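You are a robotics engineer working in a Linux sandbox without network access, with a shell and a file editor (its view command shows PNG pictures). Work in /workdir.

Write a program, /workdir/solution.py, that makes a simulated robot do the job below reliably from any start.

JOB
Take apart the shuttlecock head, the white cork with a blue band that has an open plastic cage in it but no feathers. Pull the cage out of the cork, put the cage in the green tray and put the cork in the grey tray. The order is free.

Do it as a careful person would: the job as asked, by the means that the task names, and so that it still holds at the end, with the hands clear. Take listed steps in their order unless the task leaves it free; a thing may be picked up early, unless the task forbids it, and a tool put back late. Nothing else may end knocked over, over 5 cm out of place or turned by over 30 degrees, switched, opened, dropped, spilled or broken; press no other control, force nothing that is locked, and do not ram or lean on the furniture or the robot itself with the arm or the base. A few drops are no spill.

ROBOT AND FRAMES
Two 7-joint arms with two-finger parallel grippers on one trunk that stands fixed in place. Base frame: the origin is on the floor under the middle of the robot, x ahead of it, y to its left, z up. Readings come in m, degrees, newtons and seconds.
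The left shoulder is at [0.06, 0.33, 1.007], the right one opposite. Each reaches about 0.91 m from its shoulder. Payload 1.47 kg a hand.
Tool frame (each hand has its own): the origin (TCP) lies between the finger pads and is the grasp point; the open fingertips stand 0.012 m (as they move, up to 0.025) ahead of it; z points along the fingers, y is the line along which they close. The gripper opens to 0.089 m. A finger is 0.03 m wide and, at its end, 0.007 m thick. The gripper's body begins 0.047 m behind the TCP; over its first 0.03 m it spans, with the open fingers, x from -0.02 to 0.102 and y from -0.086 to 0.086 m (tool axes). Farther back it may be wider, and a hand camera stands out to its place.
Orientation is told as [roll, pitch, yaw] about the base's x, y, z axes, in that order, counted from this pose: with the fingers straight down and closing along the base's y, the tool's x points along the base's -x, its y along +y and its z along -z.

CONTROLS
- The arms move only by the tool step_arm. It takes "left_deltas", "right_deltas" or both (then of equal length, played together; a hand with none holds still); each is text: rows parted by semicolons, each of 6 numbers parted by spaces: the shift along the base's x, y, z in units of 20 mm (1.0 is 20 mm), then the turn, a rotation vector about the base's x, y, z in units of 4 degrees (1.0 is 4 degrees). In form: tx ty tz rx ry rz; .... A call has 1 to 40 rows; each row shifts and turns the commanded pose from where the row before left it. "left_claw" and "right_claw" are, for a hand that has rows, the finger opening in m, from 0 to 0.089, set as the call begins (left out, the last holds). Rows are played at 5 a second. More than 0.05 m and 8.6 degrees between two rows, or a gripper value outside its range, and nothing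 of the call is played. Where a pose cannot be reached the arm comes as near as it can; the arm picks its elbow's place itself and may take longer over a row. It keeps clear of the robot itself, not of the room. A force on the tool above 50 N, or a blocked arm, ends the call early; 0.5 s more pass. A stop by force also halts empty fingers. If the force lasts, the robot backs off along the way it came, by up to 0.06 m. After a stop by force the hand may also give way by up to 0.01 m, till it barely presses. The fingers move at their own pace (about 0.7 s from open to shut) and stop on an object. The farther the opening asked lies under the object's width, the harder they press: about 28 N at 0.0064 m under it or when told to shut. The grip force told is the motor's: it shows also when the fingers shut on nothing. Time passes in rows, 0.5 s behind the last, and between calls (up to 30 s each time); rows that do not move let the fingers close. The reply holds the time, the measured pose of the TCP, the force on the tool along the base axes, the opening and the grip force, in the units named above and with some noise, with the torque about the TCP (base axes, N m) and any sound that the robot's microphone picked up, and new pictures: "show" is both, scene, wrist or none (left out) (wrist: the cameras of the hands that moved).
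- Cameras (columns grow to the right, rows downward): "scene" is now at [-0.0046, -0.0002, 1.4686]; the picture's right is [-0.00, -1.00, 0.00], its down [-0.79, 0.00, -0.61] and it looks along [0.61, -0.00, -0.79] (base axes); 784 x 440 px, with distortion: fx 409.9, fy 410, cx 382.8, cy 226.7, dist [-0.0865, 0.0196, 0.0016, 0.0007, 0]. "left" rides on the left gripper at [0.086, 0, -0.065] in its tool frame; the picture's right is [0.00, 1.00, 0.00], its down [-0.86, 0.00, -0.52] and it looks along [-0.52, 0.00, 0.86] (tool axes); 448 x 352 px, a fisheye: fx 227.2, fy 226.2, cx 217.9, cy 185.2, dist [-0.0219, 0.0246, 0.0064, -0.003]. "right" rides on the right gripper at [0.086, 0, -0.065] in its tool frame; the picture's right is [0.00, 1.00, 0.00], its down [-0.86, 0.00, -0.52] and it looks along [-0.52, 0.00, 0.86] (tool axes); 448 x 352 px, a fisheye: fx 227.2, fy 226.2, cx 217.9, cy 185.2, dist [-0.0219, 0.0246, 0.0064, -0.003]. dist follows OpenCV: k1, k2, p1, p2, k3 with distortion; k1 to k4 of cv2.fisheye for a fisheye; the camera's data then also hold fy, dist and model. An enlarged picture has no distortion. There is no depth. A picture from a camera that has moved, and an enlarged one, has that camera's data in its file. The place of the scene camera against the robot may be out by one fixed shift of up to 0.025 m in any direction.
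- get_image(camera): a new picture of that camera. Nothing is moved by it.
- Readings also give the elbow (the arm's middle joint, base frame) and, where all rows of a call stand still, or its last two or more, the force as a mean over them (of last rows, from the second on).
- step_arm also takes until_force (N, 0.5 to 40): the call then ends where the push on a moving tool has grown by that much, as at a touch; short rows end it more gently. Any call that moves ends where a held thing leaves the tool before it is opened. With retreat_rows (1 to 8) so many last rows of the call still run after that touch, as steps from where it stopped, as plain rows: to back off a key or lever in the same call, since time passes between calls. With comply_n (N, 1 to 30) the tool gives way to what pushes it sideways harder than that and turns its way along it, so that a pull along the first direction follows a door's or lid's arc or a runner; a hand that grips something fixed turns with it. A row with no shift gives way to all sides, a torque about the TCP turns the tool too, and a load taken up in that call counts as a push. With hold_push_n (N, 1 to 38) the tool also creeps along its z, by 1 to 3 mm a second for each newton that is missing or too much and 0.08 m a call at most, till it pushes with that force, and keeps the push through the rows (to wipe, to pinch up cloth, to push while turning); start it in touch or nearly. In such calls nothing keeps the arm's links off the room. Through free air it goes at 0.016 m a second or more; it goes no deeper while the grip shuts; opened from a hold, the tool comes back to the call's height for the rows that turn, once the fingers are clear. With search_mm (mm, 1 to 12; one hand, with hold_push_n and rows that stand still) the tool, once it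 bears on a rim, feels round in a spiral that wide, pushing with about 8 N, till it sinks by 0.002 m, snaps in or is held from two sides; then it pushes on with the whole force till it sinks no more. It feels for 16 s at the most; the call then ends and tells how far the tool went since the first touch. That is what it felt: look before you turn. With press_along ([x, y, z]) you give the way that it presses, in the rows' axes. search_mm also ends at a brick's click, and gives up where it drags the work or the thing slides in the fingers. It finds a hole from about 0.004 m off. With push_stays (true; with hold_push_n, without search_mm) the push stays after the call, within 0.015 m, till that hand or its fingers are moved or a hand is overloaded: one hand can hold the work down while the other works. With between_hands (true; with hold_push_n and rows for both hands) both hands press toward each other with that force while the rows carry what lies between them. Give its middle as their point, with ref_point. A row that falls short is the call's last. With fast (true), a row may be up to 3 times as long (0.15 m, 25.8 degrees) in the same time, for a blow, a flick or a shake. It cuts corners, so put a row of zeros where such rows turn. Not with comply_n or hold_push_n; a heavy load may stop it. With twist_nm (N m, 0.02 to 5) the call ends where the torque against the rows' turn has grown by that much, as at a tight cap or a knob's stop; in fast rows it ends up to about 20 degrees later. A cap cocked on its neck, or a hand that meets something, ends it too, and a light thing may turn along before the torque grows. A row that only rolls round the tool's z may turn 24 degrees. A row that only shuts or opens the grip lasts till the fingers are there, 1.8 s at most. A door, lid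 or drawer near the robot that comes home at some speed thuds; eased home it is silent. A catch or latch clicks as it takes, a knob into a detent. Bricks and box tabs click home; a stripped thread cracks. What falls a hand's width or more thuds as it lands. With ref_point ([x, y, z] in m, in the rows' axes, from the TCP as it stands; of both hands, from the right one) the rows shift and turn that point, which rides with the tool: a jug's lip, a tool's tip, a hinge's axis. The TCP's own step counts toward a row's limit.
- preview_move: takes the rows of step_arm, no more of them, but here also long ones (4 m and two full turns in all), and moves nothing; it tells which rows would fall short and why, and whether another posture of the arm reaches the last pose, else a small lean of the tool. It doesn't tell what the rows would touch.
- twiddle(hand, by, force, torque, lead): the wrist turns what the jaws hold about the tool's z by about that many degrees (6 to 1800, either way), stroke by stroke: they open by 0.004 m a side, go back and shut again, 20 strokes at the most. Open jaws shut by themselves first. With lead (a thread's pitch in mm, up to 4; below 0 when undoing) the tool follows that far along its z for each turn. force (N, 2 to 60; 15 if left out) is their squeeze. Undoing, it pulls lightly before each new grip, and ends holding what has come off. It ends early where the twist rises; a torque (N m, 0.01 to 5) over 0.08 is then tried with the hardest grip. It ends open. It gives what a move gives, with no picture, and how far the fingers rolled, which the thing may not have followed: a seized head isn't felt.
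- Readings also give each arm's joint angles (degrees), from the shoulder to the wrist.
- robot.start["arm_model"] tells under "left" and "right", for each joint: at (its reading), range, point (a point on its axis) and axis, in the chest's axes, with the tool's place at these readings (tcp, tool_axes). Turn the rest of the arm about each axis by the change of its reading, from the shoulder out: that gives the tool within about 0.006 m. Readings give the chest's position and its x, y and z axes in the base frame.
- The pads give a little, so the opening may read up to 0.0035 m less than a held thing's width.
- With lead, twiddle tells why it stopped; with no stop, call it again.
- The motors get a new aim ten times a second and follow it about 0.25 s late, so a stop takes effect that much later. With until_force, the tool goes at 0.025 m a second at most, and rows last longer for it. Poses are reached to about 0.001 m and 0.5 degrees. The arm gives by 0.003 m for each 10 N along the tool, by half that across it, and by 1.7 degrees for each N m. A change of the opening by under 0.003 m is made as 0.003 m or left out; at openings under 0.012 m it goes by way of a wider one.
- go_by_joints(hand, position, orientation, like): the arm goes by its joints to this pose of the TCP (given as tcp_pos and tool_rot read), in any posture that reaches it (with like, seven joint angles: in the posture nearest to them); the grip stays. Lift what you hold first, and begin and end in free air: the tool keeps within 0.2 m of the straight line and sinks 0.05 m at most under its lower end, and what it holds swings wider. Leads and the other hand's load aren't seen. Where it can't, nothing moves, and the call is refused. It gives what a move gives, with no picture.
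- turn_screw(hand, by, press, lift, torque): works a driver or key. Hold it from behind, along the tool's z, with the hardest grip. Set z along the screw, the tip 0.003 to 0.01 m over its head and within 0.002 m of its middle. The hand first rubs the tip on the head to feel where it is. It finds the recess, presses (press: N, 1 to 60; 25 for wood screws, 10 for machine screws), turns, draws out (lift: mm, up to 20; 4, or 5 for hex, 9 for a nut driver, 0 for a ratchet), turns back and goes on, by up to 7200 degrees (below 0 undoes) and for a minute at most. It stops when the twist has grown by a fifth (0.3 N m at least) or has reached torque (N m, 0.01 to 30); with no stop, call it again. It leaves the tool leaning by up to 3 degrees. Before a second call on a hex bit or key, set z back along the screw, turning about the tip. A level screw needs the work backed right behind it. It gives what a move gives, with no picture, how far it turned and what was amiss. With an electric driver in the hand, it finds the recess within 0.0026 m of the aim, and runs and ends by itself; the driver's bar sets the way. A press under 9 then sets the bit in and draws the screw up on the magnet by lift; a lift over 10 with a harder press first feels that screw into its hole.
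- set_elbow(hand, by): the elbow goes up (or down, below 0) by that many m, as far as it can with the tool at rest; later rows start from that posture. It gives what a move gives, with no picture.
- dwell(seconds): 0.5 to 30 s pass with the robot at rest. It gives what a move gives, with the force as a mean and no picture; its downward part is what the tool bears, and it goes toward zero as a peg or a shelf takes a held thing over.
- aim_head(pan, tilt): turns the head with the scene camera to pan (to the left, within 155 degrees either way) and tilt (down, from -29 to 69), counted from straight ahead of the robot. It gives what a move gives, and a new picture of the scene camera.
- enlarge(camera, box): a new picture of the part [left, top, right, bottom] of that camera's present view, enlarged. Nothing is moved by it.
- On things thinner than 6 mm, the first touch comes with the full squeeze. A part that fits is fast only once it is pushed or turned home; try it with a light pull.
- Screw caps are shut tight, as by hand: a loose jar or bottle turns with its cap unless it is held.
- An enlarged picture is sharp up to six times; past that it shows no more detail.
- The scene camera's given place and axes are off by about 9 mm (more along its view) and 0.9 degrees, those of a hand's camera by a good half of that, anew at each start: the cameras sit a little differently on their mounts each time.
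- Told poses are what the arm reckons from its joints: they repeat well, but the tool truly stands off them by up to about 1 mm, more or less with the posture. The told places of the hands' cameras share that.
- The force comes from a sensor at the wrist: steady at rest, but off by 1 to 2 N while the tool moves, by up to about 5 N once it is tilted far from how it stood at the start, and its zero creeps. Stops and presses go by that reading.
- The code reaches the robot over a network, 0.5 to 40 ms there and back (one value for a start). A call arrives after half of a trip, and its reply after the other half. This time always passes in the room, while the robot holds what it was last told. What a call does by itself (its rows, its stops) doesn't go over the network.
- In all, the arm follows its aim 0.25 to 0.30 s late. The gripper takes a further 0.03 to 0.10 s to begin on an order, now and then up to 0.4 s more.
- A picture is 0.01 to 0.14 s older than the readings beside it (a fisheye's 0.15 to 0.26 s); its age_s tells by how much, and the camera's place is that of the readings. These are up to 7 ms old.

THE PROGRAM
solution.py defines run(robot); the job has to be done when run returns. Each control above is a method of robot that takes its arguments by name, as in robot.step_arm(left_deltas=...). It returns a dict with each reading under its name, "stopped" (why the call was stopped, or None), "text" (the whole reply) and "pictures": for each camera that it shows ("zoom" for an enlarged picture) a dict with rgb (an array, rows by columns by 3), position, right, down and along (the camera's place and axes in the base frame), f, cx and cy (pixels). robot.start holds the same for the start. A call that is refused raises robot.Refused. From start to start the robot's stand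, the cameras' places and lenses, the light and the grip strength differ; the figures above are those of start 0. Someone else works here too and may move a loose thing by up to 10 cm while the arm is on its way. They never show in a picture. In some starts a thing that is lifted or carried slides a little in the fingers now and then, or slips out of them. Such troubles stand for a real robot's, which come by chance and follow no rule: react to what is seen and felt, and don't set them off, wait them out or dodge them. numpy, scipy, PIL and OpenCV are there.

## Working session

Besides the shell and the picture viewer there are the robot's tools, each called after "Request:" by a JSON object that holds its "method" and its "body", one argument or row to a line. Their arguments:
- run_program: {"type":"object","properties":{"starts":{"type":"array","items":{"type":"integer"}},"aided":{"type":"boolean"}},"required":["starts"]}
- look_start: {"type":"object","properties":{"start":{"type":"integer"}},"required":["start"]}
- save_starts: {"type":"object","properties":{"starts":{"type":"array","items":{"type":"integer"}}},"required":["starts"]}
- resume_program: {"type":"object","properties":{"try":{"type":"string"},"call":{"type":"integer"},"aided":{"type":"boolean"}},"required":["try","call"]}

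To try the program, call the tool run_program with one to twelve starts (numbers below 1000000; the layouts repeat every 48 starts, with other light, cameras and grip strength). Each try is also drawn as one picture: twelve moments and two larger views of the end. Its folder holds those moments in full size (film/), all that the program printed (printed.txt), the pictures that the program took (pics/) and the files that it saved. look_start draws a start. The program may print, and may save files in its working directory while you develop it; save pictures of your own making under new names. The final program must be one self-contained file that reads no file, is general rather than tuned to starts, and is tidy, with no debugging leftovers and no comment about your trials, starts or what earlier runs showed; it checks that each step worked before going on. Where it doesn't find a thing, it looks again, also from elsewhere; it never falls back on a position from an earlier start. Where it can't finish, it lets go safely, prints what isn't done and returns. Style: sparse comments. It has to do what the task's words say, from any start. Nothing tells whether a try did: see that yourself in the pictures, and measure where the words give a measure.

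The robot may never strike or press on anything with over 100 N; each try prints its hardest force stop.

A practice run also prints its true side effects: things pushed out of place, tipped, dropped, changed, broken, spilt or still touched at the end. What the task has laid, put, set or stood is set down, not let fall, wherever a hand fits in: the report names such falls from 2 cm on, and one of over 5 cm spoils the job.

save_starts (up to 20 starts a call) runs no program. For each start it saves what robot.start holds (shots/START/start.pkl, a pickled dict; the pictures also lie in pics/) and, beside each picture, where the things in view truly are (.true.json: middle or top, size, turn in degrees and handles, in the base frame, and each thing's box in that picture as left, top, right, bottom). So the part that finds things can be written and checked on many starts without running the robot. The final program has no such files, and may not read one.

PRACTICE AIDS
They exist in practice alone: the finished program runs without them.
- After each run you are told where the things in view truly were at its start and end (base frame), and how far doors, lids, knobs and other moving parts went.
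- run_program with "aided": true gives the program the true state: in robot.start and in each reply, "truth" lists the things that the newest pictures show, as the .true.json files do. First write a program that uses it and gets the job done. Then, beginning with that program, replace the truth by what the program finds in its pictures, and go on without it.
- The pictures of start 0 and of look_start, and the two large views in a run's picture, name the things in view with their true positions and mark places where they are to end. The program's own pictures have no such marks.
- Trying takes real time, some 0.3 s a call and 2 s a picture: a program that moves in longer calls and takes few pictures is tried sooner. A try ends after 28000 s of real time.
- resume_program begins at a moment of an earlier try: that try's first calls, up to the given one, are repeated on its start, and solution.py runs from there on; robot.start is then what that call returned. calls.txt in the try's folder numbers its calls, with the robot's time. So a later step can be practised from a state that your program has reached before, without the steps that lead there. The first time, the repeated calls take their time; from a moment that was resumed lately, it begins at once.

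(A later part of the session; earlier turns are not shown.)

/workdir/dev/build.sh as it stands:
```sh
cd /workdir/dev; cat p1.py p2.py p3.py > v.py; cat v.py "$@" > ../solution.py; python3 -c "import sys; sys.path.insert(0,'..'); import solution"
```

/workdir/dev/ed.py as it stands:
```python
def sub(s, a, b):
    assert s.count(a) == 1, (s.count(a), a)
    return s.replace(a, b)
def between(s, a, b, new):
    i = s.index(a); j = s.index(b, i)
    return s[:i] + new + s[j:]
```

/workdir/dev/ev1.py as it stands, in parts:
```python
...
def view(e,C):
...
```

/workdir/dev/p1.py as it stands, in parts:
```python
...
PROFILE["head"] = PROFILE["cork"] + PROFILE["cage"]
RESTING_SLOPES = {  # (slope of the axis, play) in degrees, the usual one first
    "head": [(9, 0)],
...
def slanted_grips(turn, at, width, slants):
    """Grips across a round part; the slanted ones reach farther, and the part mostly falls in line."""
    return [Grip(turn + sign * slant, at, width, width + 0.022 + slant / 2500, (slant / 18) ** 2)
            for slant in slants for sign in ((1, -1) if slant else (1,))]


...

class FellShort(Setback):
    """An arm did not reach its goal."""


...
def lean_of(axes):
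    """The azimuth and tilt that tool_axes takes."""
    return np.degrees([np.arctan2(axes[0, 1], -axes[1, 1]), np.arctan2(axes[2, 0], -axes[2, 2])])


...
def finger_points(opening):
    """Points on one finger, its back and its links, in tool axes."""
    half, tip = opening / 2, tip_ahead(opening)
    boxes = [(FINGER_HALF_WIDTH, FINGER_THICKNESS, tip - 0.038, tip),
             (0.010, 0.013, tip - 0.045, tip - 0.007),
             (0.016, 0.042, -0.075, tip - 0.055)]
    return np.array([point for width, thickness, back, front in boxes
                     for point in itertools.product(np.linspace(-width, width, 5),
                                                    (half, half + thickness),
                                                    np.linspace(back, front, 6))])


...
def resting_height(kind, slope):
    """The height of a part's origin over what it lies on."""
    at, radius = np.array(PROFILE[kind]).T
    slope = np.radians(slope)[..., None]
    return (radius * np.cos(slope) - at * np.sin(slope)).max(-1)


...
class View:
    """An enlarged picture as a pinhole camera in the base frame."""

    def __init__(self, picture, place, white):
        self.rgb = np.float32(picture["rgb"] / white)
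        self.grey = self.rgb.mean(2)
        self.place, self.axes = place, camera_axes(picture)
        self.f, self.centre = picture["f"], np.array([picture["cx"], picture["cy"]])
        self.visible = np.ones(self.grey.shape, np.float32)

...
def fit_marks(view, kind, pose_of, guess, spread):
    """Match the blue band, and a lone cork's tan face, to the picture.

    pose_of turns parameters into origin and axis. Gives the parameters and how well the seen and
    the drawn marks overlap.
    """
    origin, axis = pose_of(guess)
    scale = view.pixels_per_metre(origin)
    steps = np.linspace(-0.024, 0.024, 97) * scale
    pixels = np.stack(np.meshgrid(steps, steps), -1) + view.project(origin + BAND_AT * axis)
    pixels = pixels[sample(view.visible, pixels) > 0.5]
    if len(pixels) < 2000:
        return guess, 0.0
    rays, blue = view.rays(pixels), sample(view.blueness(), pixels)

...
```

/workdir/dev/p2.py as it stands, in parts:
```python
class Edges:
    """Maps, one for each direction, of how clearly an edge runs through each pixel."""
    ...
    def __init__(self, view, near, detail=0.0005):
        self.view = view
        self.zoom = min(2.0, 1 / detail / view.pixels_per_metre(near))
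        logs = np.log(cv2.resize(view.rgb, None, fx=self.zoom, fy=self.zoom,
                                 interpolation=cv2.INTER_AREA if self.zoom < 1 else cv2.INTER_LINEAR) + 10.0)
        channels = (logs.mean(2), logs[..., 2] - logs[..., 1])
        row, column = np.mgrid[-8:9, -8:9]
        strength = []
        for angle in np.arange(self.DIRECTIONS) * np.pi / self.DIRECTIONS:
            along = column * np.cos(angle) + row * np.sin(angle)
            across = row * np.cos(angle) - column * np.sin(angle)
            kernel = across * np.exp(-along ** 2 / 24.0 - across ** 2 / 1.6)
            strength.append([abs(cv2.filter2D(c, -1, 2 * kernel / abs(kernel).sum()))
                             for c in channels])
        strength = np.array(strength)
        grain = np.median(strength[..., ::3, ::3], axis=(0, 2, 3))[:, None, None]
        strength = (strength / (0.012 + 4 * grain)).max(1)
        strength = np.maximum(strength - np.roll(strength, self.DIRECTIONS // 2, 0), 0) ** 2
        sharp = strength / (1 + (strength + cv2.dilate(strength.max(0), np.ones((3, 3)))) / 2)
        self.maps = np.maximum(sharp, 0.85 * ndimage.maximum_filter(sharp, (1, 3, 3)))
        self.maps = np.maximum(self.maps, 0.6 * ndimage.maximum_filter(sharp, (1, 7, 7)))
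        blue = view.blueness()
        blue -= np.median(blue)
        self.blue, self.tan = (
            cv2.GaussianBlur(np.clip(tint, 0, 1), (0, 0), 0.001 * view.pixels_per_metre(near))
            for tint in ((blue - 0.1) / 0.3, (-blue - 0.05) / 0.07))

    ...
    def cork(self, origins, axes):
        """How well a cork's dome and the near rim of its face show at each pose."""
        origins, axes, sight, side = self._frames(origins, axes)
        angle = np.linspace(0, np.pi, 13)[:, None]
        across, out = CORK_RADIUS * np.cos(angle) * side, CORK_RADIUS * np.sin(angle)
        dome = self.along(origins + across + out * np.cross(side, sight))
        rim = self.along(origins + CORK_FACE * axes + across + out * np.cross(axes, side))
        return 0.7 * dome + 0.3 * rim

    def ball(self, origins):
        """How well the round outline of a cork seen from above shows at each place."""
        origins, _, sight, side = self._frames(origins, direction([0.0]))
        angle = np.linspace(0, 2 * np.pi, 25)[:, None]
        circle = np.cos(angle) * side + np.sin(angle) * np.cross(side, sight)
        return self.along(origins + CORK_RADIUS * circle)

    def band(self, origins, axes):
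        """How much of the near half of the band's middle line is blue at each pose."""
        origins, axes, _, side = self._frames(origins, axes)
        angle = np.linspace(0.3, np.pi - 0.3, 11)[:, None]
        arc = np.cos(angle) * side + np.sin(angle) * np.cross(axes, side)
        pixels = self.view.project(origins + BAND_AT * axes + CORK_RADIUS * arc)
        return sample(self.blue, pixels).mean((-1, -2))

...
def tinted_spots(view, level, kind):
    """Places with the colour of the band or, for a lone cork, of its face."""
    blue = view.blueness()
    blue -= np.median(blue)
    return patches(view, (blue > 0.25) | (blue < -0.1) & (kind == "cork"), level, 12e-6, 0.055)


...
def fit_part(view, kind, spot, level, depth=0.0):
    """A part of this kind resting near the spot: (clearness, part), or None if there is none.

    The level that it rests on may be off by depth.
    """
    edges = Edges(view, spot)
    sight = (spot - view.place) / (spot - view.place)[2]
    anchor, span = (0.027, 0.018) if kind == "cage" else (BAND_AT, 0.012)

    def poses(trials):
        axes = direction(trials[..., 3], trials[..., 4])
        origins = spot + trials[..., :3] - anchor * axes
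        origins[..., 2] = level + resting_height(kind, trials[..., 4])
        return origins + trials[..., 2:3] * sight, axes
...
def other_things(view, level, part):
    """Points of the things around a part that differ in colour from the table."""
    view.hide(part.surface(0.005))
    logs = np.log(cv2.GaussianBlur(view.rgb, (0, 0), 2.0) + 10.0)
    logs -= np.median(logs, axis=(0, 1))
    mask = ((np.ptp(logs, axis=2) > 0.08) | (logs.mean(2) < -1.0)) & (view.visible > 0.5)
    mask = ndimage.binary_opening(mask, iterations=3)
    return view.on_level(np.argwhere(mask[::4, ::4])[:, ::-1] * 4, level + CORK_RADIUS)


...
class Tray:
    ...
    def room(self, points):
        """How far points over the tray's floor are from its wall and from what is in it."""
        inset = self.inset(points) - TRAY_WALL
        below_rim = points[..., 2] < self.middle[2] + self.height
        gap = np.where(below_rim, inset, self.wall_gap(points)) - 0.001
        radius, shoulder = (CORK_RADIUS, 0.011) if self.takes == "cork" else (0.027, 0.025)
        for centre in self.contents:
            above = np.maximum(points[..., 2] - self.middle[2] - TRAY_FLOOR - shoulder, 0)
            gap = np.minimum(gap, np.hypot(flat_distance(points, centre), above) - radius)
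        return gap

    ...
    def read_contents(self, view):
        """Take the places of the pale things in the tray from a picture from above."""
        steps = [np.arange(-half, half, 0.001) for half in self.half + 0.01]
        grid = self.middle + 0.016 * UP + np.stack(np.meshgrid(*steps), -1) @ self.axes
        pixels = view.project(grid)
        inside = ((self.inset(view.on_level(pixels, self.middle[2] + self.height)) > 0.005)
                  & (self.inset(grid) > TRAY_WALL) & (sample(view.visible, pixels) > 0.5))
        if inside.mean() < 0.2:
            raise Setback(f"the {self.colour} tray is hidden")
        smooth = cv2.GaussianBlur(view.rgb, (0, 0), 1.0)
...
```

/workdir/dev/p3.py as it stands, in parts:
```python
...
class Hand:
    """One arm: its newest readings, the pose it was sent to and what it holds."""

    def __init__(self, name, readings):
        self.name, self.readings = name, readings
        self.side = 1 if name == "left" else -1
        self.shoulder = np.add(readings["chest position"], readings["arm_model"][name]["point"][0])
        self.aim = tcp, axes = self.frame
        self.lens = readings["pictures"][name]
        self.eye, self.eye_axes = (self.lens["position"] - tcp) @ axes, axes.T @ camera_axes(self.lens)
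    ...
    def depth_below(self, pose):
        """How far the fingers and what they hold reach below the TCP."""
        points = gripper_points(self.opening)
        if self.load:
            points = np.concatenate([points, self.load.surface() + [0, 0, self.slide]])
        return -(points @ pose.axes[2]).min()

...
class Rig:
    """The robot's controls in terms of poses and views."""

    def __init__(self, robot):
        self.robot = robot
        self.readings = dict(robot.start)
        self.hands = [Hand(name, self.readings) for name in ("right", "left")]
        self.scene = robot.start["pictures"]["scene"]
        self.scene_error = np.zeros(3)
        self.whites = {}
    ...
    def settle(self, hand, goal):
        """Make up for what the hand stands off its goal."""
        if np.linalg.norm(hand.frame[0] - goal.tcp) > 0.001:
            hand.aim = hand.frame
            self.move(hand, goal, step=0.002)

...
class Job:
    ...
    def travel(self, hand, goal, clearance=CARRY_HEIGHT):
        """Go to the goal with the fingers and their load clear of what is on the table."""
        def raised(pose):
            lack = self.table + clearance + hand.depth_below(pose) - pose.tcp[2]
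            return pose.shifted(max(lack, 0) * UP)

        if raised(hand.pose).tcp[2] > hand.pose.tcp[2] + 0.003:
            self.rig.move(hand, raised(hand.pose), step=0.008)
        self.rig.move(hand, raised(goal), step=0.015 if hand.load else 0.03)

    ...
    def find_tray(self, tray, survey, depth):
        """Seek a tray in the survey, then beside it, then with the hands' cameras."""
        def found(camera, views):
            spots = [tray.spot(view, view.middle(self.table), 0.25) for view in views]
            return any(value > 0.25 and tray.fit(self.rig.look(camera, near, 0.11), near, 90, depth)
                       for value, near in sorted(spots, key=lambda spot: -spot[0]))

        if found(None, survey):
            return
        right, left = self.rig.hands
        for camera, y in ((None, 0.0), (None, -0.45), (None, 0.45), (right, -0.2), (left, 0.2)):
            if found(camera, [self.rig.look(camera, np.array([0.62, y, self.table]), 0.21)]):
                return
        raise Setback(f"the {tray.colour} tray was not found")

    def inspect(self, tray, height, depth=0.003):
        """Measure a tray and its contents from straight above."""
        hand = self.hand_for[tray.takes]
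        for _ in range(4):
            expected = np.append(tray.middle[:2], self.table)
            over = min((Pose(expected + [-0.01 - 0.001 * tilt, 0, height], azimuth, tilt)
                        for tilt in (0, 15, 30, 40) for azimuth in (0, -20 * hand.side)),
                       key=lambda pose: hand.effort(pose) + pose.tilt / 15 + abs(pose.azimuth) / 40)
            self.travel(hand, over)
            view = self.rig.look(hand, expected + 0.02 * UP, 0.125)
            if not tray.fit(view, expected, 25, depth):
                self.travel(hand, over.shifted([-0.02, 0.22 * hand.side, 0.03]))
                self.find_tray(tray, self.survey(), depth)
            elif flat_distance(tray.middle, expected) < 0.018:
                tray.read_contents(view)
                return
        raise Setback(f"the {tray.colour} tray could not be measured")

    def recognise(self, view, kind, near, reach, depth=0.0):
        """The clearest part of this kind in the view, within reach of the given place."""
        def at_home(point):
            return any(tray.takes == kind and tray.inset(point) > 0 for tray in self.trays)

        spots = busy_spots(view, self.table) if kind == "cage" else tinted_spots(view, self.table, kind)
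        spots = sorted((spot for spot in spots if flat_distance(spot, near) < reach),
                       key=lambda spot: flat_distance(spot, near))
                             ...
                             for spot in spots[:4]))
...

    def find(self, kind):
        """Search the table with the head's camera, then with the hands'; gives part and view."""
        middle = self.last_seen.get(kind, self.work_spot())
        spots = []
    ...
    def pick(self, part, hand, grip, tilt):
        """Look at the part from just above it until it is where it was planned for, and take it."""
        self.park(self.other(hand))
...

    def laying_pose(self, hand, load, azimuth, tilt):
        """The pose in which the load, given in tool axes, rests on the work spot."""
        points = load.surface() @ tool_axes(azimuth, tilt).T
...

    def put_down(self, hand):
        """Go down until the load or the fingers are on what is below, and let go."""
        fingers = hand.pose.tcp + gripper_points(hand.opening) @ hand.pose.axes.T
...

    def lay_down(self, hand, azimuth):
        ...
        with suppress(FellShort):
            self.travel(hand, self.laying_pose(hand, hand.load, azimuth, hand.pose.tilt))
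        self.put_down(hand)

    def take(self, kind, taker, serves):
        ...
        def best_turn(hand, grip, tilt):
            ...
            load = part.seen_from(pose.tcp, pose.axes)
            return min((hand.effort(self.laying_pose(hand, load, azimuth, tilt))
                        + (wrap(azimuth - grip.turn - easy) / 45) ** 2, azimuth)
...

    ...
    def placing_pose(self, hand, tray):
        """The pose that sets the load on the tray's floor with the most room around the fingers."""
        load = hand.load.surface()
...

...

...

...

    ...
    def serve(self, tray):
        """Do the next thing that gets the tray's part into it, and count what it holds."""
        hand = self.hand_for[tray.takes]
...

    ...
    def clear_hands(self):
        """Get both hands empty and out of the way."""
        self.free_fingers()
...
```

```bash
cd /workdir/dev && python3 - <<'E'
from ed import *
import re
drop=['An arm did not reach its goal.','The azimuth and tilt that tool_axes takes.','The height of a part','How well a cork\'s dome','How well the round outline','How much of the near half',
'Places with the colour of the band','Take the places of the pale','One arm: its newest','How far the fingers and what they hold','Make up for what the hand','Go to the goal with the fingers',
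'Seek a tray in the survey','Measure a tray and its contents','The clearest part of this kind','Search the table with the head','Go down until the load','Get both hands empty','The pose in which the load','The robot\'s controls in terms',
'Points on one finger','An enlarged picture as a pinhole','The pose that sets the load','Do the next thing that gets','Look at the part from just above','Points of the things around','How far points over the tray']
for f in ('p1.py','p2.py','p3.py'):
    L=open(f).read().split('\n'); out=[]; skip_blank=False
    for l in L:
        d=[x for x in drop if l.strip().startswith('"""'+x) and l.strip().endswith('"""')]
        if d:
            if out[-1].startswith('class FellShort'): out.append('    pass'); continue
            skip_blank=out[-1].startswith('class '); continue
        if skip_blank and not l.strip(): skip_blank=False; continue
        skip_blank=False; out.append(l)
    s='\n'.join(out)
    if f=='p1.py':
        s=sub(s,"Grips across a round part; the slanted ones reach farther, and the part mostly falls in line.","Grips across a round part; the slanted ones reach farther.")
        s=sub(s,"  # (slope of the axis, play) in degrees, the usual one first","  # (slope of the axis, play) in degrees")
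        s=between(s,'    """Match the blue band','    origin, axis = pose_of(guess)','    """Match the blue band and a lone cork\'s tan face; gives pose_of\'s parameters and the overlap."""\n')
    if f=='p2.py':
        s=between(s,'    """A part of this kind resting','    edges = Edges(view, spot)','    """(clearness, part) for a part resting near the spot, within depth of the level; else None."""\n')
        s=between(s,"        logs = np.log(cv2.resize(","        channels = (","""        method = cv2.INTER_AREA if self.zoom < 1 else cv2.INTER_LINEAR
        logs = np.log(cv2.resize(view.rgb, None, fx=self.zoom, fy=self.zoom, interpolation=method) + 10)
""")
    if f=='p3.py':
        s=sub(s,"def laying_pose(self, hand, load,","def laying_pose(self, load,")
        s=sub(s,"self.laying_pose(hand, hand.load,","self.laying_pose(hand.load,")
        s=sub(s,"self.laying_pose(hand, load,","self.laying_pose(load,")
    open(f,'w').write(s)
E
cp ../solution.py before.py; sh build.sh; diff before.py ../solution.py | grep '^>' ; wc -l ../solution.py; grep -c '"""\|#' ../solution.py; grep -n "open(\|truth\|imwrite" ../solution.py
```

```text
> RESTING_SLOPES = {  # (slope of the axis, play) in degrees
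>     """Grips across a round part; the slanted ones reach farther."""
>     pass
>     """Match the blue band and a lone cork's tan face; gives pose_of's parameters and the overlap."""
>         method = cv2.INTER_AREA if self.zoom < 1 else cv2.INTER_LINEAR
>         logs = np.log(cv2.resize(view.rgb, None, fx=self.zoom, fy=self.zoom, interpolation=method) + 10)
>     """(clearness, part) for a part resting near the spot, within depth of the level; else None."""
>     def laying_pose(self, load, azimuth, tilt):
>             self.travel(hand, self.laying_pose(hand.load, azimuth, hand.pose.tilt))
>             return min((hand.effort(self.laying_pose(load, azimuth, tilt))
1307 ../solution.py
54
```

Request:
{"method": "run_program", "body": {
  "starts": [1300,2417,3528,4639,5741,6852,7963,8074,9185,10296,21307,32418]
}}

```text
start 1300: the program ran to its end; ended at 129 s after 70 calls; force stops 0; side effects: none; picture: runs/024_start1300/film.png
truly, at the start (base frame, m): head cork middle [0.773, 0.061, 0.763], turned 84.0 degrees; stalk frame middle [0.776, 0.087, 0.766], turned 84.0 degrees; frames tray middle [0.62, 0.23, 0.767], turned -90.0 degrees; corks tray middle [0.64, -0.15, 0.765], turned -90.0 degrees; blue-banded cork middle [0.622, -0.111, 0.765], turned 70.0 degrees; blue-banded cork middle [0.649, -0.179, 0.765], turned -40.0 degrees; blue-banded cork middle [0.653, -0.146, 0.765], turned -55.0 degrees; blue-banded cork middle [0.657, -0.113, 0.765], turned -70.0 degrees; stalk frame middle [0.625, 0.275, 0.774], turned -90.0 degrees; feather middle [0.667, 0.38, 0.761], turned -140.0 degrees; feather middle [0.66, 0.383, 0.752], turned -170.0 degrees; feather middle [0.677, 0.381, 0.762], turned -145.0 degrees; feather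 middle [0.641, 0.425, 0.761], turned -122.0 degrees; feather middle [0.662, 0.4, 0.752], turned -172.0 degrees; feather middle [0.669, 0.414, 0.768], turned 175.0 degrees; feather middle [0.647, 0.426, 0.753], turned -168.0 degrees
truly, at the end (base frame, m): head cork middle [0.615, -0.173, 0.766], turned 1.0 degrees; stalk frame middle [0.612, 0.191, 0.769], turned -149.0 degrees; frames tray middle [0.62, 0.23, 0.767], turned -90.0 degrees; corks tray middle [0.64, -0.15, 0.765], turned -90.0 degrees; feather middle [0.669, 0.432, 0.767], turned 157.0 degrees; feather middle [0.669, 0.414, 0.768], turned 175.0 degrees; feather middle [0.657, 0.45, 0.762], turned 153.0 degrees; feather middle [0.641, 0.425, 0.761], turned -122.0 degrees; feather middle [0.644, 0.446, 0.752], turned -174.0 degrees; feather middle [0.647, 0.426, 0.753], turned -168.0 degrees; feather middle [0.675, 0.454, 0.761], turned 178.0 degrees; feather middle [0.693, 0.415, 0.769], turned -175.0 degrees; feather middle [0.65, 0.475, 0.752], turned 167.0 degrees; feather middle [0.695, 0.418, 0.764], turned 152.0 degrees; feather middle [0.652, 0.491, 0.752], turned 178.0 degrees; feather middle [0.683, 0.46, 0.757], turned 142.0 degrees
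Done.

start 2417: the program ran to its end; ended at 133 s after 71 calls; force stops 0; side effects: none; picture: runs/024_start2417/film.png
truly, at the start (base frame, m): head cork middle [0.823, 0.011, 0.763], turned 84.0 degrees; stalk frame middle [0.826, 0.037, 0.766], turned 84.0 degrees; frames tray middle [0.67, 0.18, 0.767], turned -90.0 degrees; corks tray middle [0.69, -0.2, 0.765], turned -90.0 degrees; stalk frame middle [0.675, 0.225, 0.774], turned -90.0 degrees; feather middle [0.691, 0.375, 0.761], turned -122.0 degrees; feather middle [0.717, 0.33, 0.761], turned -140.0 degrees; feather middle [0.71, 0.333, 0.752], turned -170.0 degrees
truly, at the end (base frame, m): head cork middle [0.665, -0.208, 0.766], turned 90.0 degrees; stalk frame middle [0.663, 0.143, 0.769], turned -82.0 degrees; frames tray middle [0.67, 0.18, 0.767], turned -90.0 degrees; corks tray middle [0.69, -0.2, 0.765], turned -90.0 degrees; feather middle [0.7, 0.425, 0.752], turned 167.0 degrees; feather middle [0.702, 0.441, 0.752], turned 178.0 degrees; feather middle [0.707, 0.4, 0.762], turned 153.0 degrees; feather middle [0.694, 0.396, 0.752], turned -174.0 degrees; feather middle [0.719, 0.382, 0.767], turned 157.0 degrees; feather middle [0.691, 0.375, 0.761], turned -122.0 degrees; feather middle [0.697, 0.376, 0.753], turned -168.0 degrees; feather middle [0.719, 0.364, 0.768], turned 175.0 degrees; feather middle [0.733, 0.426, 0.755], turned 176.0 degrees; feather middle [0.723, 0.355, 0.762], turned 126.0 degrees; feather middle [0.743, 0.365, 0.769], turned -175.0 degrees; feather middle [0.712, 0.35, 0.752], turned -172.0 degrees
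Done.

start 3528: the program ran to its end; ended at 122 s after 65 calls; force stops 0; side effects: none; picture: runs/024_start3528/film.png
truly, at the start (base frame, m): head cork middle [0.773, 0.061, 0.763], turned 84.0 degrees; stalk frame middle [0.776, 0.087, 0.766], turned 84.0 degrees; frames tray middle [0.62, 0.23, 0.767], turned -90.0 degrees; corks tray middle [0.64, -0.15, 0.765], turned -90.0 degrees; blue-banded cork middle [0.622, -0.111, 0.765], turned 70.0 degrees; blue-banded cork middle [0.653, -0.146, 0.765], turned -55.0 degrees; blue-banded cork middle [0.649, -0.179, 0.765], turned -40.0 degrees; blue-banded cork middle [0.657, -0.113, 0.765], turned -70.0 degrees; stalk frame middle [0.625, 0.275, 0.774], turned -90.0 degrees; clear tape roll middle [0.777, -0.102, 0.757], turned -90.0 degrees; feather middle [0.667, 0.38, 0.761], turned -140.0 degrees; feather middle [0.66, 0.383, 0.752], turned -170.0 degrees; feather middle [0.641, 0.425, 0.761], turned -122.0 degrees; feather middle [0.677, 0.381, 0.762], turned -145.0 degrees; feather middle [0.662, 0.4, 0.752], turned -172.0 degrees
truly, at the end (base frame, m): head cork middle [0.615, -0.175, 0.766], turned 3.0 degrees; stalk frame middle [0.609, 0.195, 0.769], turned -94.0 degrees; frames tray middle [0.62, 0.23, 0.767], turned -90.0 degrees; corks tray middle [0.64, -0.15, 0.765], turned -90.0 degrees; feather middle [0.669, 0.432, 0.767], turned 157.0 degrees; feather middle [0.669, 0.414, 0.768], turned 175.0 degrees; feather middle [0.657, 0.45, 0.762], turned 153.0 degrees; feather middle [0.641, 0.425, 0.761], turned -122.0 degrees; feather middle [0.684, 0.443, 0.764], turned -154.0 degrees; feather middle [0.644, 0.446, 0.752], turned -174.0 degrees; feather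 middle [0.647, 0.426, 0.753], turned -168.0 degrees; feather middle [0.675, 0.454, 0.761], turned 178.0 degrees; feather middle [0.673, 0.405, 0.762], turned 126.0 degrees; feather middle [0.693, 0.415, 0.769], turned -175.0 degrees; feather middle [0.65, 0.475, 0.752], turned 167.0 degrees; feather middle [0.695, 0.418, 0.764], turned 152.0 degrees
Done.

start 4639: the program ran to its end; ended at 130 s after 72 calls; force stops 0; side effects: none; picture: runs/024_start4639/film.png
truly, at the start (base frame, m): head cork middle [0.723, 0.011, 0.763], turned 84.0 degrees; stalk frame middle [0.726, 0.037, 0.766], turned 84.0 degrees; frames tray middle [0.57, 0.18, 0.767], turned -90.0 degrees; corks tray middle [0.59, -0.2, 0.765], turned -90.0 degrees; stalk frame middle [0.575, 0.225, 0.774], turned -90.0 degrees; feather middle [0.617, 0.33, 0.761], turned -140.0 degrees; feather middle [0.61, 0.333, 0.752], turned -170.0 degrees; feather middle [0.591, 0.375, 0.761], turned -122.0 degrees; feather middle [0.627, 0.331, 0.762], turned -145.0 degrees; feather middle [0.612, 0.35, 0.752], turned -172.0 degrees; feather middle [0.619, 0.364, 0.768], turned 175.0 degrees; feather middle [0.597, 0.376, 0.753], turned -168.0 degrees; feather middle [0.627, 0.349, 0.76], turned 165.0 degrees; feather middle [0.619, 0.382, 0.767], turned 157.0 degrees; feather middle [0.594, 0.396, 0.752], turned -174.0 degrees; feather middle [0.643, 0.365, 0.769], turned -175.0 degrees
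truly, at the end (base frame, m): head cork middle [0.565, -0.224, 0.767], turned 1.0 degrees; stalk frame middle [0.56, 0.142, 0.769], turned -149.0 degrees; frames tray middle [0.57, 0.18, 0.767], turned -90.0 degrees; corks tray middle [0.59, -0.2, 0.765], turned -90.0 degrees; feather middle [0.628, 0.423, 0.759], turned 120.0 degrees; feather middle [0.629, 0.433, 0.758], turned 122.0 degrees; feather middle [0.607, 0.4, 0.762], turned 153.0 degrees; feather middle [0.619, 0.382, 0.767], turned 157.0 degrees; feather middle [0.634, 0.393, 0.764], turned -154.0 degrees; feather middle [0.633, 0.426, 0.755], turned 176.0 degrees; feather middle [0.625, 0.404, 0.761], turned 178.0 degrees; feather middle [0.633, 0.41, 0.757], turned 142.0 degrees; feather middle [0.602, 0.441, 0.752], turned 178.0 degrees; feather middle [0.6, 0.425, 0.752], turned 167.0 degrees; feather middle [0.654, 0.429, 0.754], turned 136.0 degrees; feather middle [0.656, 0.374, 0.766], turned 172.0 degrees
Done.

start 5741: the program ran to its end; ended at 126 s after 69 calls; force stops 0; side effects: none; picture: runs/024_start5741/film.png
truly, at the start (base frame, m): head cork middle [0.773, 0.061, 0.763], turned 84.0 degrees; stalk frame middle [0.776, 0.087, 0.766], turned 84.0 degrees; frames tray middle [0.62, 0.23, 0.767], turned -90.0 degrees; corks tray middle [0.64, -0.15, 0.765], turned -90.0 degrees; stalk frame middle [0.625, 0.275, 0.774], turned -90.0 degrees; feather middle [0.667, 0.38, 0.761], turned -140.0 degrees; feather middle [0.66, 0.383, 0.752], turned -170.0 degrees; feather middle [0.641, 0.425, 0.761], turned -122.0 degrees; feather middle [0.662, 0.4, 0.752], turned -172.0 degrees; feather middle [0.669, 0.414, 0.768], turned 175.0 degrees; feather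 middle [0.647, 0.426, 0.753], turned -168.0 degrees; feather middle [0.677, 0.399, 0.76], turned 165.0 degrees; feather middle [0.7, 0.388, 0.759], turned 173.0 degrees; feather middle [0.693, 0.415, 0.769], turned -175.0 degrees; feather middle [0.669, 0.432, 0.767], turned 157.0 degrees; feather middle [0.644, 0.446, 0.752], turned -174.0 degrees
truly, at the end (base frame, m): head cork middle [0.614, -0.174, 0.766], turned 0.0 degrees; stalk frame middle [0.611, 0.193, 0.769], turned -148.0 degrees; frames tray middle [0.62, 0.23, 0.767], turned -90.0 degrees; corks tray middle [0.64, -0.15, 0.765], turned -90.0 degrees; feather middle [0.669, 0.432, 0.767], turned 157.0 degrees; feather middle [0.657, 0.45, 0.762], turned 153.0 degrees; feather middle [0.669, 0.414, 0.768], turned 175.0 degrees; feather middle [0.641, 0.425, 0.761], turned -122.0 degrees; feather middle [0.684, 0.443, 0.764], turned -154.0 degrees; feather middle [0.644, 0.446, 0.752], turned -174.0 degrees; feather middle [0.647, 0.426, 0.753], turned -168.0 degrees; feather middle [0.675, 0.454, 0.761], turned 178.0 degrees; feather middle [0.673, 0.405, 0.762], turned 126.0 degrees; feather middle [0.693, 0.415, 0.769], turned -175.0 degrees; feather middle [0.65, 0.475, 0.752], turned 167.0 degrees; feather middle [0.695, 0.418, 0.764], turned 152.0 degrees
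Done.

start 6852: the program ran to its end; ended at 252 s after 134 calls; force stops 0; side effects: none; picture: runs/024_start6852/film.png
truly, at the start (base frame, m): head cork middle [0.823, 0.011, 0.763], turned 84.0 degrees; stalk frame middle [0.826, 0.037, 0.766], turned 84.0 degrees; frames tray middle [0.67, 0.18, 0.767], turned -90.0 degrees; corks tray middle [0.69, -0.2, 0.765], turned -90.0 degrees; blue-banded cork middle [0.672, -0.161, 0.765], turned 70.0 degrees; blue-banded cork middle [0.699, -0.229, 0.765], turned -40.0 degrees; blue-banded cork middle [0.703, -0.196, 0.765], turned -55.0 degrees; blue-banded cork middle [0.707, -0.163, 0.765], turned -70.0 degrees; stalk frame middle [0.675, 0.225, 0.774], turned -90.0 degrees; clear tape roll middle [0.827, -0.152, 0.757], turned -90.0 degrees
truly, at the end (base frame, m): head cork middle [0.665, -0.221, 0.766], turned 77.0 degrees; stalk frame middle [0.659, 0.142, 0.769], turned -42.0 degrees; frames tray middle [0.67, 0.18, 0.767], turned -90.0 degrees; corks tray middle [0.69, -0.2, 0.765], turned -90.0 degrees; feather middle [0.7, 0.425, 0.752], turned 167.0 degrees; feather middle [0.702, 0.441, 0.752], turned 178.0 degrees; feather middle [0.707, 0.4, 0.762], turned 153.0 degrees; feather middle [0.694, 0.396, 0.752], turned -174.0 degrees; feather middle [0.719, 0.382, 0.767], turned 157.0 degrees; feather middle [0.691, 0.375, 0.761], turned -122.0 degrees; feather middle [0.725, 0.404, 0.761], turned 178.0 degrees; feather middle [0.697, 0.376, 0.753], turned -168.0 degrees; feather middle [0.728, 0.423, 0.759], turned 120.0 degrees; feather middle [0.719, 0.364, 0.768], turned 175.0 degrees; feather middle [0.733, 0.426, 0.755], turned 176.0 degrees; feather middle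 [0.743, 0.365, 0.769], turned -175.0 degrees
Setback: the head slipped out of the grip
Done.

start 7963: the program ran to its end; ended at 134 s after 73 calls; force stops 0; side effects: none; picture: runs/024_start7963/film.png
truly, at the start (base frame, m): head cork middle [0.773, 0.011, 0.763], turned 84.0 degrees; stalk frame middle [0.776, 0.037, 0.766], turned 84.0 degrees; frames tray middle [0.62, 0.18, 0.767], turned -90.0 degrees; corks tray middle [0.64, -0.2, 0.765], turned -90.0 degrees; stalk frame middle [0.625, 0.225, 0.774], turned -90.0 degrees; feather middle [0.64, 0.375, 0.761], turned -122.0 degrees; feather middle [0.666, 0.33, 0.761], turned -140.0 degrees; feather middle [0.659, 0.333, 0.752], turned -170.0 degrees; feather middle [0.676, 0.331, 0.762], turned -145.0 degrees; feather middle [0.662, 0.35, 0.752], turned -172.0 degrees; feather middle [0.669, 0.364, 0.768], turned 175.0 degrees; feather middle [0.647, 0.377, 0.753], turned -168.0 degrees; feather middle [0.673, 0.355, 0.762], turned 126.0 degrees; feather middle [0.677, 0.349, 0.76], turned 165.0 degrees; feather middle [0.644, 0.396, 0.752], turned -174.0 degrees; feather middle [0.669, 0.382, 0.767], turned 157.0 degrees
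truly, at the end (base frame, m): head cork middle [0.615, -0.224, 0.766], turned 2.0 degrees; stalk frame middle [0.607, 0.138, 0.769], turned -141.0 degrees; frames tray middle [0.62, 0.18, 0.767], turned -90.0 degrees; corks tray middle [0.64, -0.2, 0.765], turned -90.0 degrees; feather middle [0.656, 0.4, 0.762], turned 153.0 degrees; feather middle [0.652, 0.441, 0.752], turned 178.0 degrees; feather middle [0.65, 0.425, 0.752], turned 167.0 degrees; feather middle [0.669, 0.382, 0.767], turned 157.0 degrees; feather middle [0.678, 0.424, 0.759], turned 120.0 degrees; feather middle [0.675, 0.404, 0.761], turned 178.0 degrees; feather middle [0.644, 0.396, 0.752], turned -174.0 degrees; feather middle [0.684, 0.393, 0.764], turned -154.0 degrees; feather middle [0.683, 0.426, 0.755], turned 176.0 degrees; feather middle [0.683, 0.411, 0.757], turned 142.0 degrees; feather middle [0.669, 0.364, 0.768], turned 175.0 degrees; feather middle [0.64, 0.375, 0.761], turned -122.0 degrees
Done.

start 8074: the program ran to its end; ended at 127 s after 68 calls; force stops 0; side effects: none; picture: runs/024_start8074/film.png
truly, at the start (base frame, m): head cork middle [0.773, -0.039, 0.763], turned 84.0 degrees; stalk frame middle [0.776, -0.013, 0.766], turned 84.0 degrees; frames tray middle [0.62, 0.13, 0.767], turned -90.0 degrees; corks tray middle [0.64, -0.25, 0.765], turned -90.0 degrees; blue-banded cork middle [0.622, -0.211, 0.765], turned 70.0 degrees; stalk frame middle [0.625, 0.175, 0.774], turned -90.0 degrees; blue-banded cork middle [0.657, -0.213, 0.765], turned -70.0 degrees; blue-banded cork middle [0.653, -0.246, 0.765], turned -55.0 degrees; blue-banded cork middle [0.649, -0.279, 0.765], turned -40.0 degrees; feather middle [0.667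, 0.28, 0.761], turned -140.0 degrees; feather middle [0.641, 0.325, 0.761], turned -122.0 degrees; feather middle [0.66, 0.283, 0.752], turned -170.0 degrees; feather middle [0.677, 0.281, 0.762], turned -145.0 degrees; feather middle [0.662, 0.3, 0.752], turned -172.0 degrees; feather middle [0.647, 0.326, 0.753], turned -168.0 degrees; feather middle [0.669, 0.314, 0.768], turned 175.0 degrees
truly, at the end (base frame, m): head cork middle [0.616, -0.274, 0.766], turned 2.0 degrees; stalk frame middle [0.61, 0.091, 0.769], turned -154.0 degrees; frames tray middle [0.62, 0.13, 0.767], turned -90.0 degrees; corks tray middle [0.64, -0.25, 0.765], turned -90.0 degrees; feather middle [0.652, 0.391, 0.752], turned 178.0 degrees; feather middle [0.65, 0.375, 0.752], turned 167.0 degrees; feather middle [0.679, 0.383, 0.758], turned 122.0 degrees; feather middle [0.678, 0.373, 0.759], turned 120.0 degrees; feather middle [0.657, 0.35, 0.762], turned 153.0 degrees; feather middle [0.683, 0.376, 0.755], turned 176.0 degrees; feather middle [0.683, 0.36, 0.757], turned 142.0 degrees; feather middle [0.675, 0.354, 0.761], turned 178.0 degrees; feather middle [0.669, 0.332, 0.767], turned 157.0 degrees; feather middle [0.644, 0.346, 0.752], turned -174.0 degrees; feather middle [0.708, 0.391, 0.753], turned 142.0 degrees; feather middle [0.704, 0.379, 0.754], turned 136.0 degrees
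Done.

start 9185: the program ran to its end; ended at 139 s after 73 calls; force stops 0; side effects: none; picture: runs/024_start9185/film.png
truly, at the start (base frame, m): head cork middle [0.823, 0.011, 0.763], turned 84.0 degrees; stalk frame middle [0.826, 0.037, 0.766], turned 84.0 degrees; frames tray middle [0.67, 0.18, 0.767], turned -90.0 degrees; corks tray middle [0.69, -0.2, 0.765], turned -90.0 degrees; stalk frame middle [0.675, 0.225, 0.774], turned -90.0 degrees; feather middle [0.717, 0.33, 0.761], turned -140.0 degrees; feather middle [0.691, 0.375, 0.761], turned -122.0 degrees; feather middle [0.71, 0.333, 0.752], turned -170.0 degrees; feather middle [0.712, 0.35, 0.752], turned -172.0 degrees; feather middle [0.719, 0.364, 0.768], turned 175.0 degrees; blue-banded cork middle [0.672, -0.161, 0.765], turned 70.0 degrees; feather middle [0.727, 0.349, 0.76], turned 165.0 degrees; feather middle [0.694, 0.396, 0.752], turned -174.0 degrees; feather middle [0.719, 0.382, 0.767], turned 157.0 degrees; feather middle [0.743, 0.365, 0.769], turned -175.0 degrees; feather middle [0.707, 0.4, 0.762], turned 153.0 degrees
truly, at the end (base frame, m): head cork middle [0.665, -0.208, 0.766], turned 6.0 degrees; stalk frame middle [0.667, 0.137, 0.769], turned 179.0 degrees; frames tray middle [0.67, 0.18, 0.767], turned -90.0 degrees; corks tray middle [0.69, -0.2, 0.765], turned -90.0 degrees; feather middle [0.702, 0.441, 0.752], turned 178.0 degrees; feather middle [0.7, 0.425, 0.752], turned 167.0 degrees; feather middle [0.707, 0.4, 0.762], turned 153.0 degrees; feather middle [0.694, 0.396, 0.752], turned -174.0 degrees; feather middle [0.719, 0.382, 0.767], turned 157.0 degrees; feather middle [0.691, 0.375, 0.761], turned -122.0 degrees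; feather middle [0.719, 0.364, 0.768], turned 175.0 degrees; feather middle [0.712, 0.35, 0.752], turned -172.0 degrees; feather middle [0.727, 0.349, 0.76], turned 165.0 degrees; feather middle [0.71, 0.333, 0.752], turned -170.0 degrees; feather middle [0.717, 0.33, 0.761], turned -140.0 degrees; feather middle [0.75, 0.338, 0.759], turned 173.0 degrees
Done.

start 10296: the program ran to its end; ended at 128 s after 68 calls; force stops 0; side effects: none; picture: runs/024_start10296/film.png
truly, at the start (base frame, m): head cork middle [0.773, 0.061, 0.763], turned 84.0 degrees; stalk frame middle [0.776, 0.087, 0.766], turned 84.0 degrees; frames tray middle [0.62, 0.23, 0.767], turned -90.0 degrees; corks tray middle [0.64, -0.15, 0.765], turned -90.0 degrees; stalk frame middle [0.625, 0.275, 0.774], turned -90.0 degrees; blue-banded cork middle [0.622, -0.111, 0.765], turned 70.0 degrees; feather middle [0.667, 0.38, 0.761], turned -140.0 degrees; feather middle [0.66, 0.383, 0.752], turned -170.0 degrees; blue-banded cork middle [0.649, -0.179, 0.765], turned -40.0 degrees; blue-banded cork middle [0.653, -0.146, 0.765], turned -55.0 degrees; feather middle [0.677, 0.381, 0.762], turned -145.0 degrees; feather middle [0.641, 0.425, 0.761], turned -122.0 degrees; blue-banded cork middle [0.657, -0.113, 0.765], turned -70.0 degrees; feather middle [0.662, 0.4, 0.752], turned -172.0 degrees; feather middle [0.669, 0.414, 0.768], turned 175.0 degrees; feather middle [0.647, 0.426, 0.753], turned -168.0 degrees
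truly, at the end (base frame, m): head cork middle [0.615, -0.173, 0.766], turned -1.0 degrees; stalk frame middle [0.605, 0.192, 0.769], turned -111.0 degrees; frames tray middle [0.62, 0.23, 0.767], turned -90.0 degrees; corks tray middle [0.64, -0.15, 0.765], turned -90.0 degrees; feather middle [0.669, 0.432, 0.767], turned 157.0 degrees; feather middle [0.657, 0.45, 0.762], turned 153.0 degrees; feather middle [0.669, 0.414, 0.768], turned 175.0 degrees; feather middle [0.641, 0.425, 0.761], turned -122.0 degrees; feather middle [0.644, 0.446, 0.752], turned -174.0 degrees; feather middle [0.647, 0.426, 0.753], turned -168.0 degrees; feather middle [0.675, 0.454, 0.761], turned 178.0 degrees; feather middle [0.693, 0.415, 0.769], turned -175.0 degrees; feather middle [0.65, 0.475, 0.752], turned 167.0 degrees; feather middle [0.652, 0.491, 0.752], turned 178.0 degrees; feather middle [0.678, 0.473, 0.759], turned 120.0 degrees; feather middle [0.683, 0.476, 0.755], turned 176.0 degrees
Done.

start 21307: the program ran to its end; ended at 129 s after 69 calls; force stops 0; side effects: none; picture: runs/024_start21307/film.png
truly, at the start (base frame, m): head cork middle [0.773, 0.011, 0.763], turned 84.0 degrees; stalk frame middle [0.776, 0.037, 0.766], turned 84.0 degrees; frames tray middle [0.62, 0.18, 0.767], turned -90.0 degrees; corks tray middle [0.64, -0.2, 0.765], turned -90.0 degrees; blue-banded cork middle [0.622, -0.161, 0.765], turned 70.0 degrees; stalk frame middle [0.625, 0.225, 0.774], turned -90.0 degrees; blue-banded cork middle [0.649, -0.229, 0.765], turned -40.0 degrees; blue-banded cork middle [0.653, -0.196, 0.765], turned -55.0 degrees; blue-banded cork middle [0.657, -0.163, 0.765], turned -70.0 degrees; feather middle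 [0.667, 0.33, 0.761], turned -140.0 degrees; feather middle [0.66, 0.333, 0.752], turned -170.0 degrees; feather middle [0.641, 0.375, 0.761], turned -122.0 degrees; feather middle [0.677, 0.331, 0.762], turned -145.0 degrees; feather middle [0.662, 0.35, 0.752], turned -172.0 degrees; feather middle [0.669, 0.364, 0.768], turned 175.0 degrees; feather middle [0.647, 0.376, 0.753], turned -168.0 degrees
truly, at the end (base frame, m): head cork middle [0.615, -0.223, 0.766], turned 0.0 degrees; stalk frame middle [0.616, 0.146, 0.769], turned -143.0 degrees; frames tray middle [0.62, 0.18, 0.767], turned -90.0 degrees; corks tray middle [0.64, -0.2, 0.765], turned -90.0 degrees; feather middle [0.657, 0.4, 0.762], turned 153.0 degrees; feather middle [0.652, 0.441, 0.752], turned 178.0 degrees; feather middle [0.65, 0.425, 0.752], turned 167.0 degrees; feather middle [0.669, 0.382, 0.767], turned 157.0 degrees; feather middle [0.678, 0.423, 0.759], turned 120.0 degrees; feather middle [0.675, 0.404, 0.761], turned 178.0 degrees; feather middle [0.644, 0.396, 0.752], turned -174.0 degrees; feather middle [0.683, 0.426, 0.755], turned 176.0 degrees; feather middle [0.683, 0.41, 0.757], turned 142.0 degrees; feather middle [0.669, 0.364, 0.768], turned 175.0 degrees; feather middle [0.641, 0.375, 0.761], turned -122.0 degrees; feather middle [0.647, 0.376, 0.753], turned -168.0 degrees
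Done.

start 32418: the program ran to its end; ended at 129 s after 71 calls; force stops 0; side effects: none; picture: runs/024_start32418/film.png
truly, at the start (base frame, m): head cork middle [0.773, 0.011, 0.763], turned 84.0 degrees; stalk frame middle [0.776, 0.037, 0.766], turned 84.0 degrees; frames tray middle [0.62, 0.18, 0.767], turned -90.0 degrees; corks tray middle [0.64, -0.2, 0.765], turned -90.0 degrees; blue-banded cork middle [0.622, -0.161, 0.765], turned 70.0 degrees; stalk frame middle [0.625, 0.225, 0.774], turned -90.0 degrees; blue-banded cork middle [0.653, -0.196, 0.765], turned -55.0 degrees; blue-banded cork middle [0.649, -0.229, 0.765], turned -40.0 degrees; blue-banded cork middle [0.657, -0.163, 0.765], turned -70.0 degrees; feather middle [0.667, 0.33, 0.761], turned -140.0 degrees; feather middle [0.66, 0.333, 0.752], turned -170.0 degrees; feather middle [0.641, 0.375, 0.761], turned -122.0 degrees; feather middle [0.662, 0.35, 0.752], turned -172.0 degrees; feather middle [0.669, 0.364, 0.768], turned 175.0 degrees; feather middle [0.647, 0.376, 0.753], turned -168.0 degrees; feather middle [0.677, 0.349, 0.76], turned 165.0 degrees
truly, at the end (base frame, m): head cork middle [0.614, -0.222, 0.766], turned -1.0 degrees; stalk frame middle [0.61, 0.144, 0.769], turned -124.0 degrees; frames tray middle [0.62, 0.18, 0.767], turned -90.0 degrees; corks tray middle [0.64, -0.2, 0.765], turned -90.0 degrees; feather middle [0.657, 0.4, 0.762], turned 153.0 degrees; feather middle [0.652, 0.441, 0.752], turned 178.0 degrees; feather middle [0.65, 0.425, 0.752], turned 167.0 degrees; feather middle [0.669, 0.382, 0.767], turned 157.0 degrees; feather middle [0.678, 0.423, 0.759], turned 120.0 degrees; feather middle [0.675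, 0.404, 0.761], turned 178.0 degrees; feather middle [0.644, 0.396, 0.752], turned -174.0 degrees; feather middle [0.683, 0.426, 0.755], turned 176.0 degrees; feather middle [0.669, 0.364, 0.768], turned 175.0 degrees; feather middle [0.641, 0.375, 0.761], turned -122.0 degrees; feather middle [0.647, 0.376, 0.753], turned -168.0 degrees; feather middle [0.673, 0.355, 0.762], turned 126.0 degrees
Done.
```

View /workdir/runs/024_start6852/film.png

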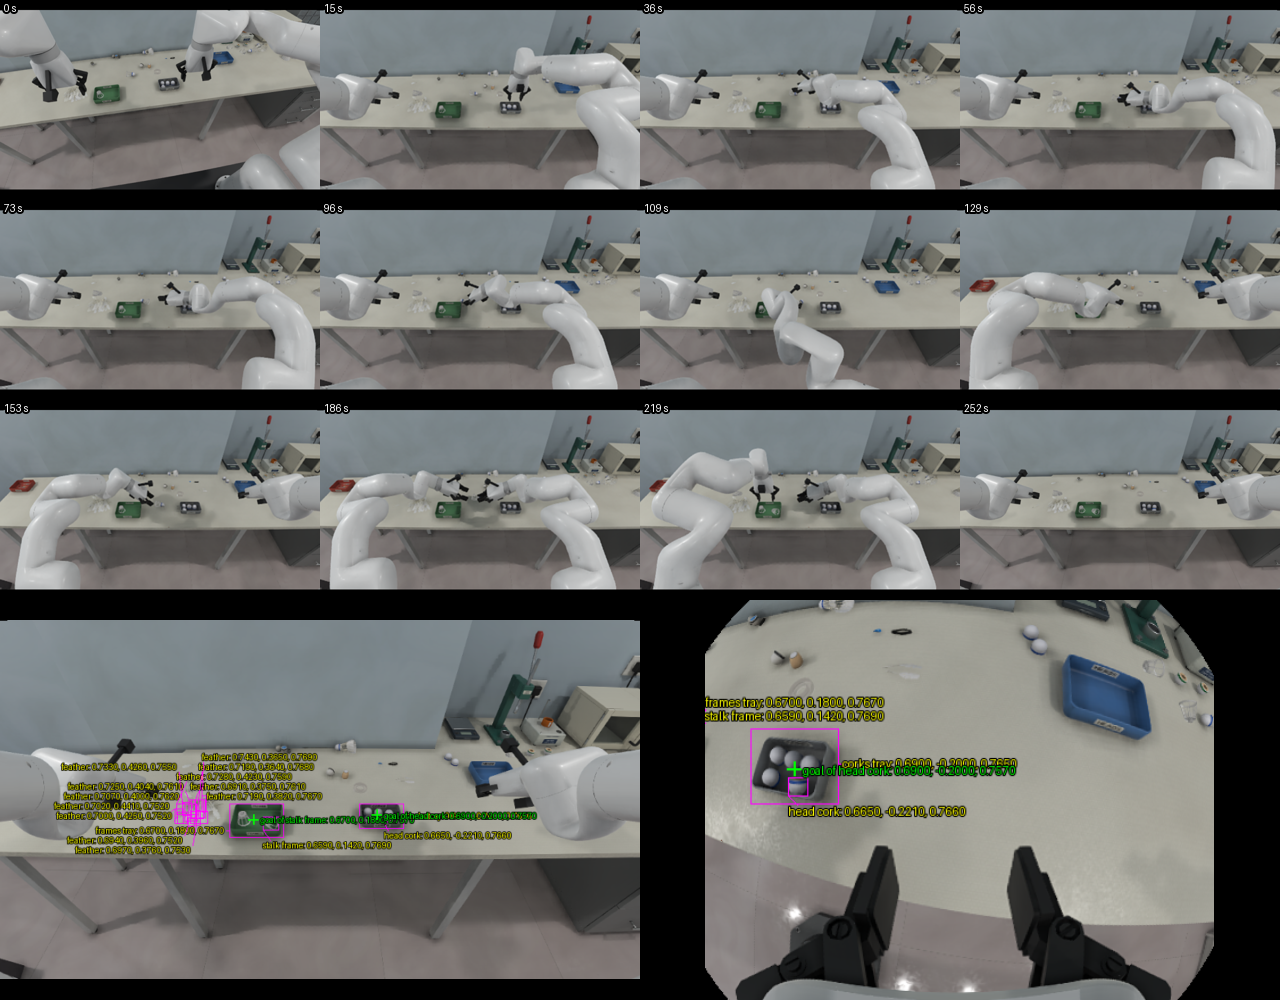

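```bash
cd /workdir && cp solution.py dev/final_024.py && sh dev/build.sh wrap.py
```

```text
(no output)
```

Request:
{"method": "run_program", "body": {
  "starts": [6852],
  "aided": true
}}

```text
start 6852: the program ran to its end; ended at 121 s after 67 calls; force stops 0; side effects: none; picture: runs/025_start6852/film.png
truly, at the start (base frame, m): head cork middle [0.823, 0.011, 0.763], turned 84.0 degrees; stalk frame middle [0.826, 0.037, 0.766], turned 84.0 degrees; frames tray middle [0.67, 0.18, 0.767], turned -90.0 degrees; corks tray middle [0.69, -0.2, 0.765], turned -90.0 degrees; blue-banded cork middle [0.672, -0.161, 0.765], turned 70.0 degrees; blue-banded cork middle [0.699, -0.229, 0.765], turned -40.0 degrees; blue-banded cork middle [0.703, -0.196, 0.765], turned -55.0 degrees; blue-banded cork middle [0.707, -0.163, 0.765], turned -70.0 degrees; stalk frame middle [0.675, 0.225, 0.774], turned -90.0 degrees; clear tape roll middle [0.827, -0.152, 0.757], turned -90.0 degrees
truly, at the end (base frame, m): head cork middle [0.665, -0.205, 0.766], turned 1.0 degrees; stalk frame middle [0.672, 0.16, 0.774], turned -132.0 degrees; frames tray middle [0.67, 0.18, 0.767], turned -90.0 degrees; corks tray middle [0.69, -0.2, 0.765], turned -90.0 degrees; feather middle [0.7, 0.425, 0.752], turned 167.0 degrees; feather middle [0.702, 0.441, 0.752], turned 178.0 degrees; feather middle [0.707, 0.4, 0.762], turned 153.0 degrees; feather middle [0.694, 0.396, 0.752], turned -174.0 degrees; feather middle [0.719, 0.382, 0.767], turned 157.0 degrees; feather middle [0.691, 0.375, 0.761], turned -122.0 degrees; feather middle [0.725, 0.404, 0.761], turned 178.0 degrees; feather middle [0.697, 0.376, 0.753], turned -168.0 degrees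; feather middle [0.728, 0.423, 0.759], turned 120.0 degrees; feather middle [0.719, 0.364, 0.768], turned 175.0 degrees; feather middle [0.733, 0.426, 0.755], turned 176.0 degrees; feather middle [0.743, 0.365, 0.769], turned -175.0 degrees
Done.
```

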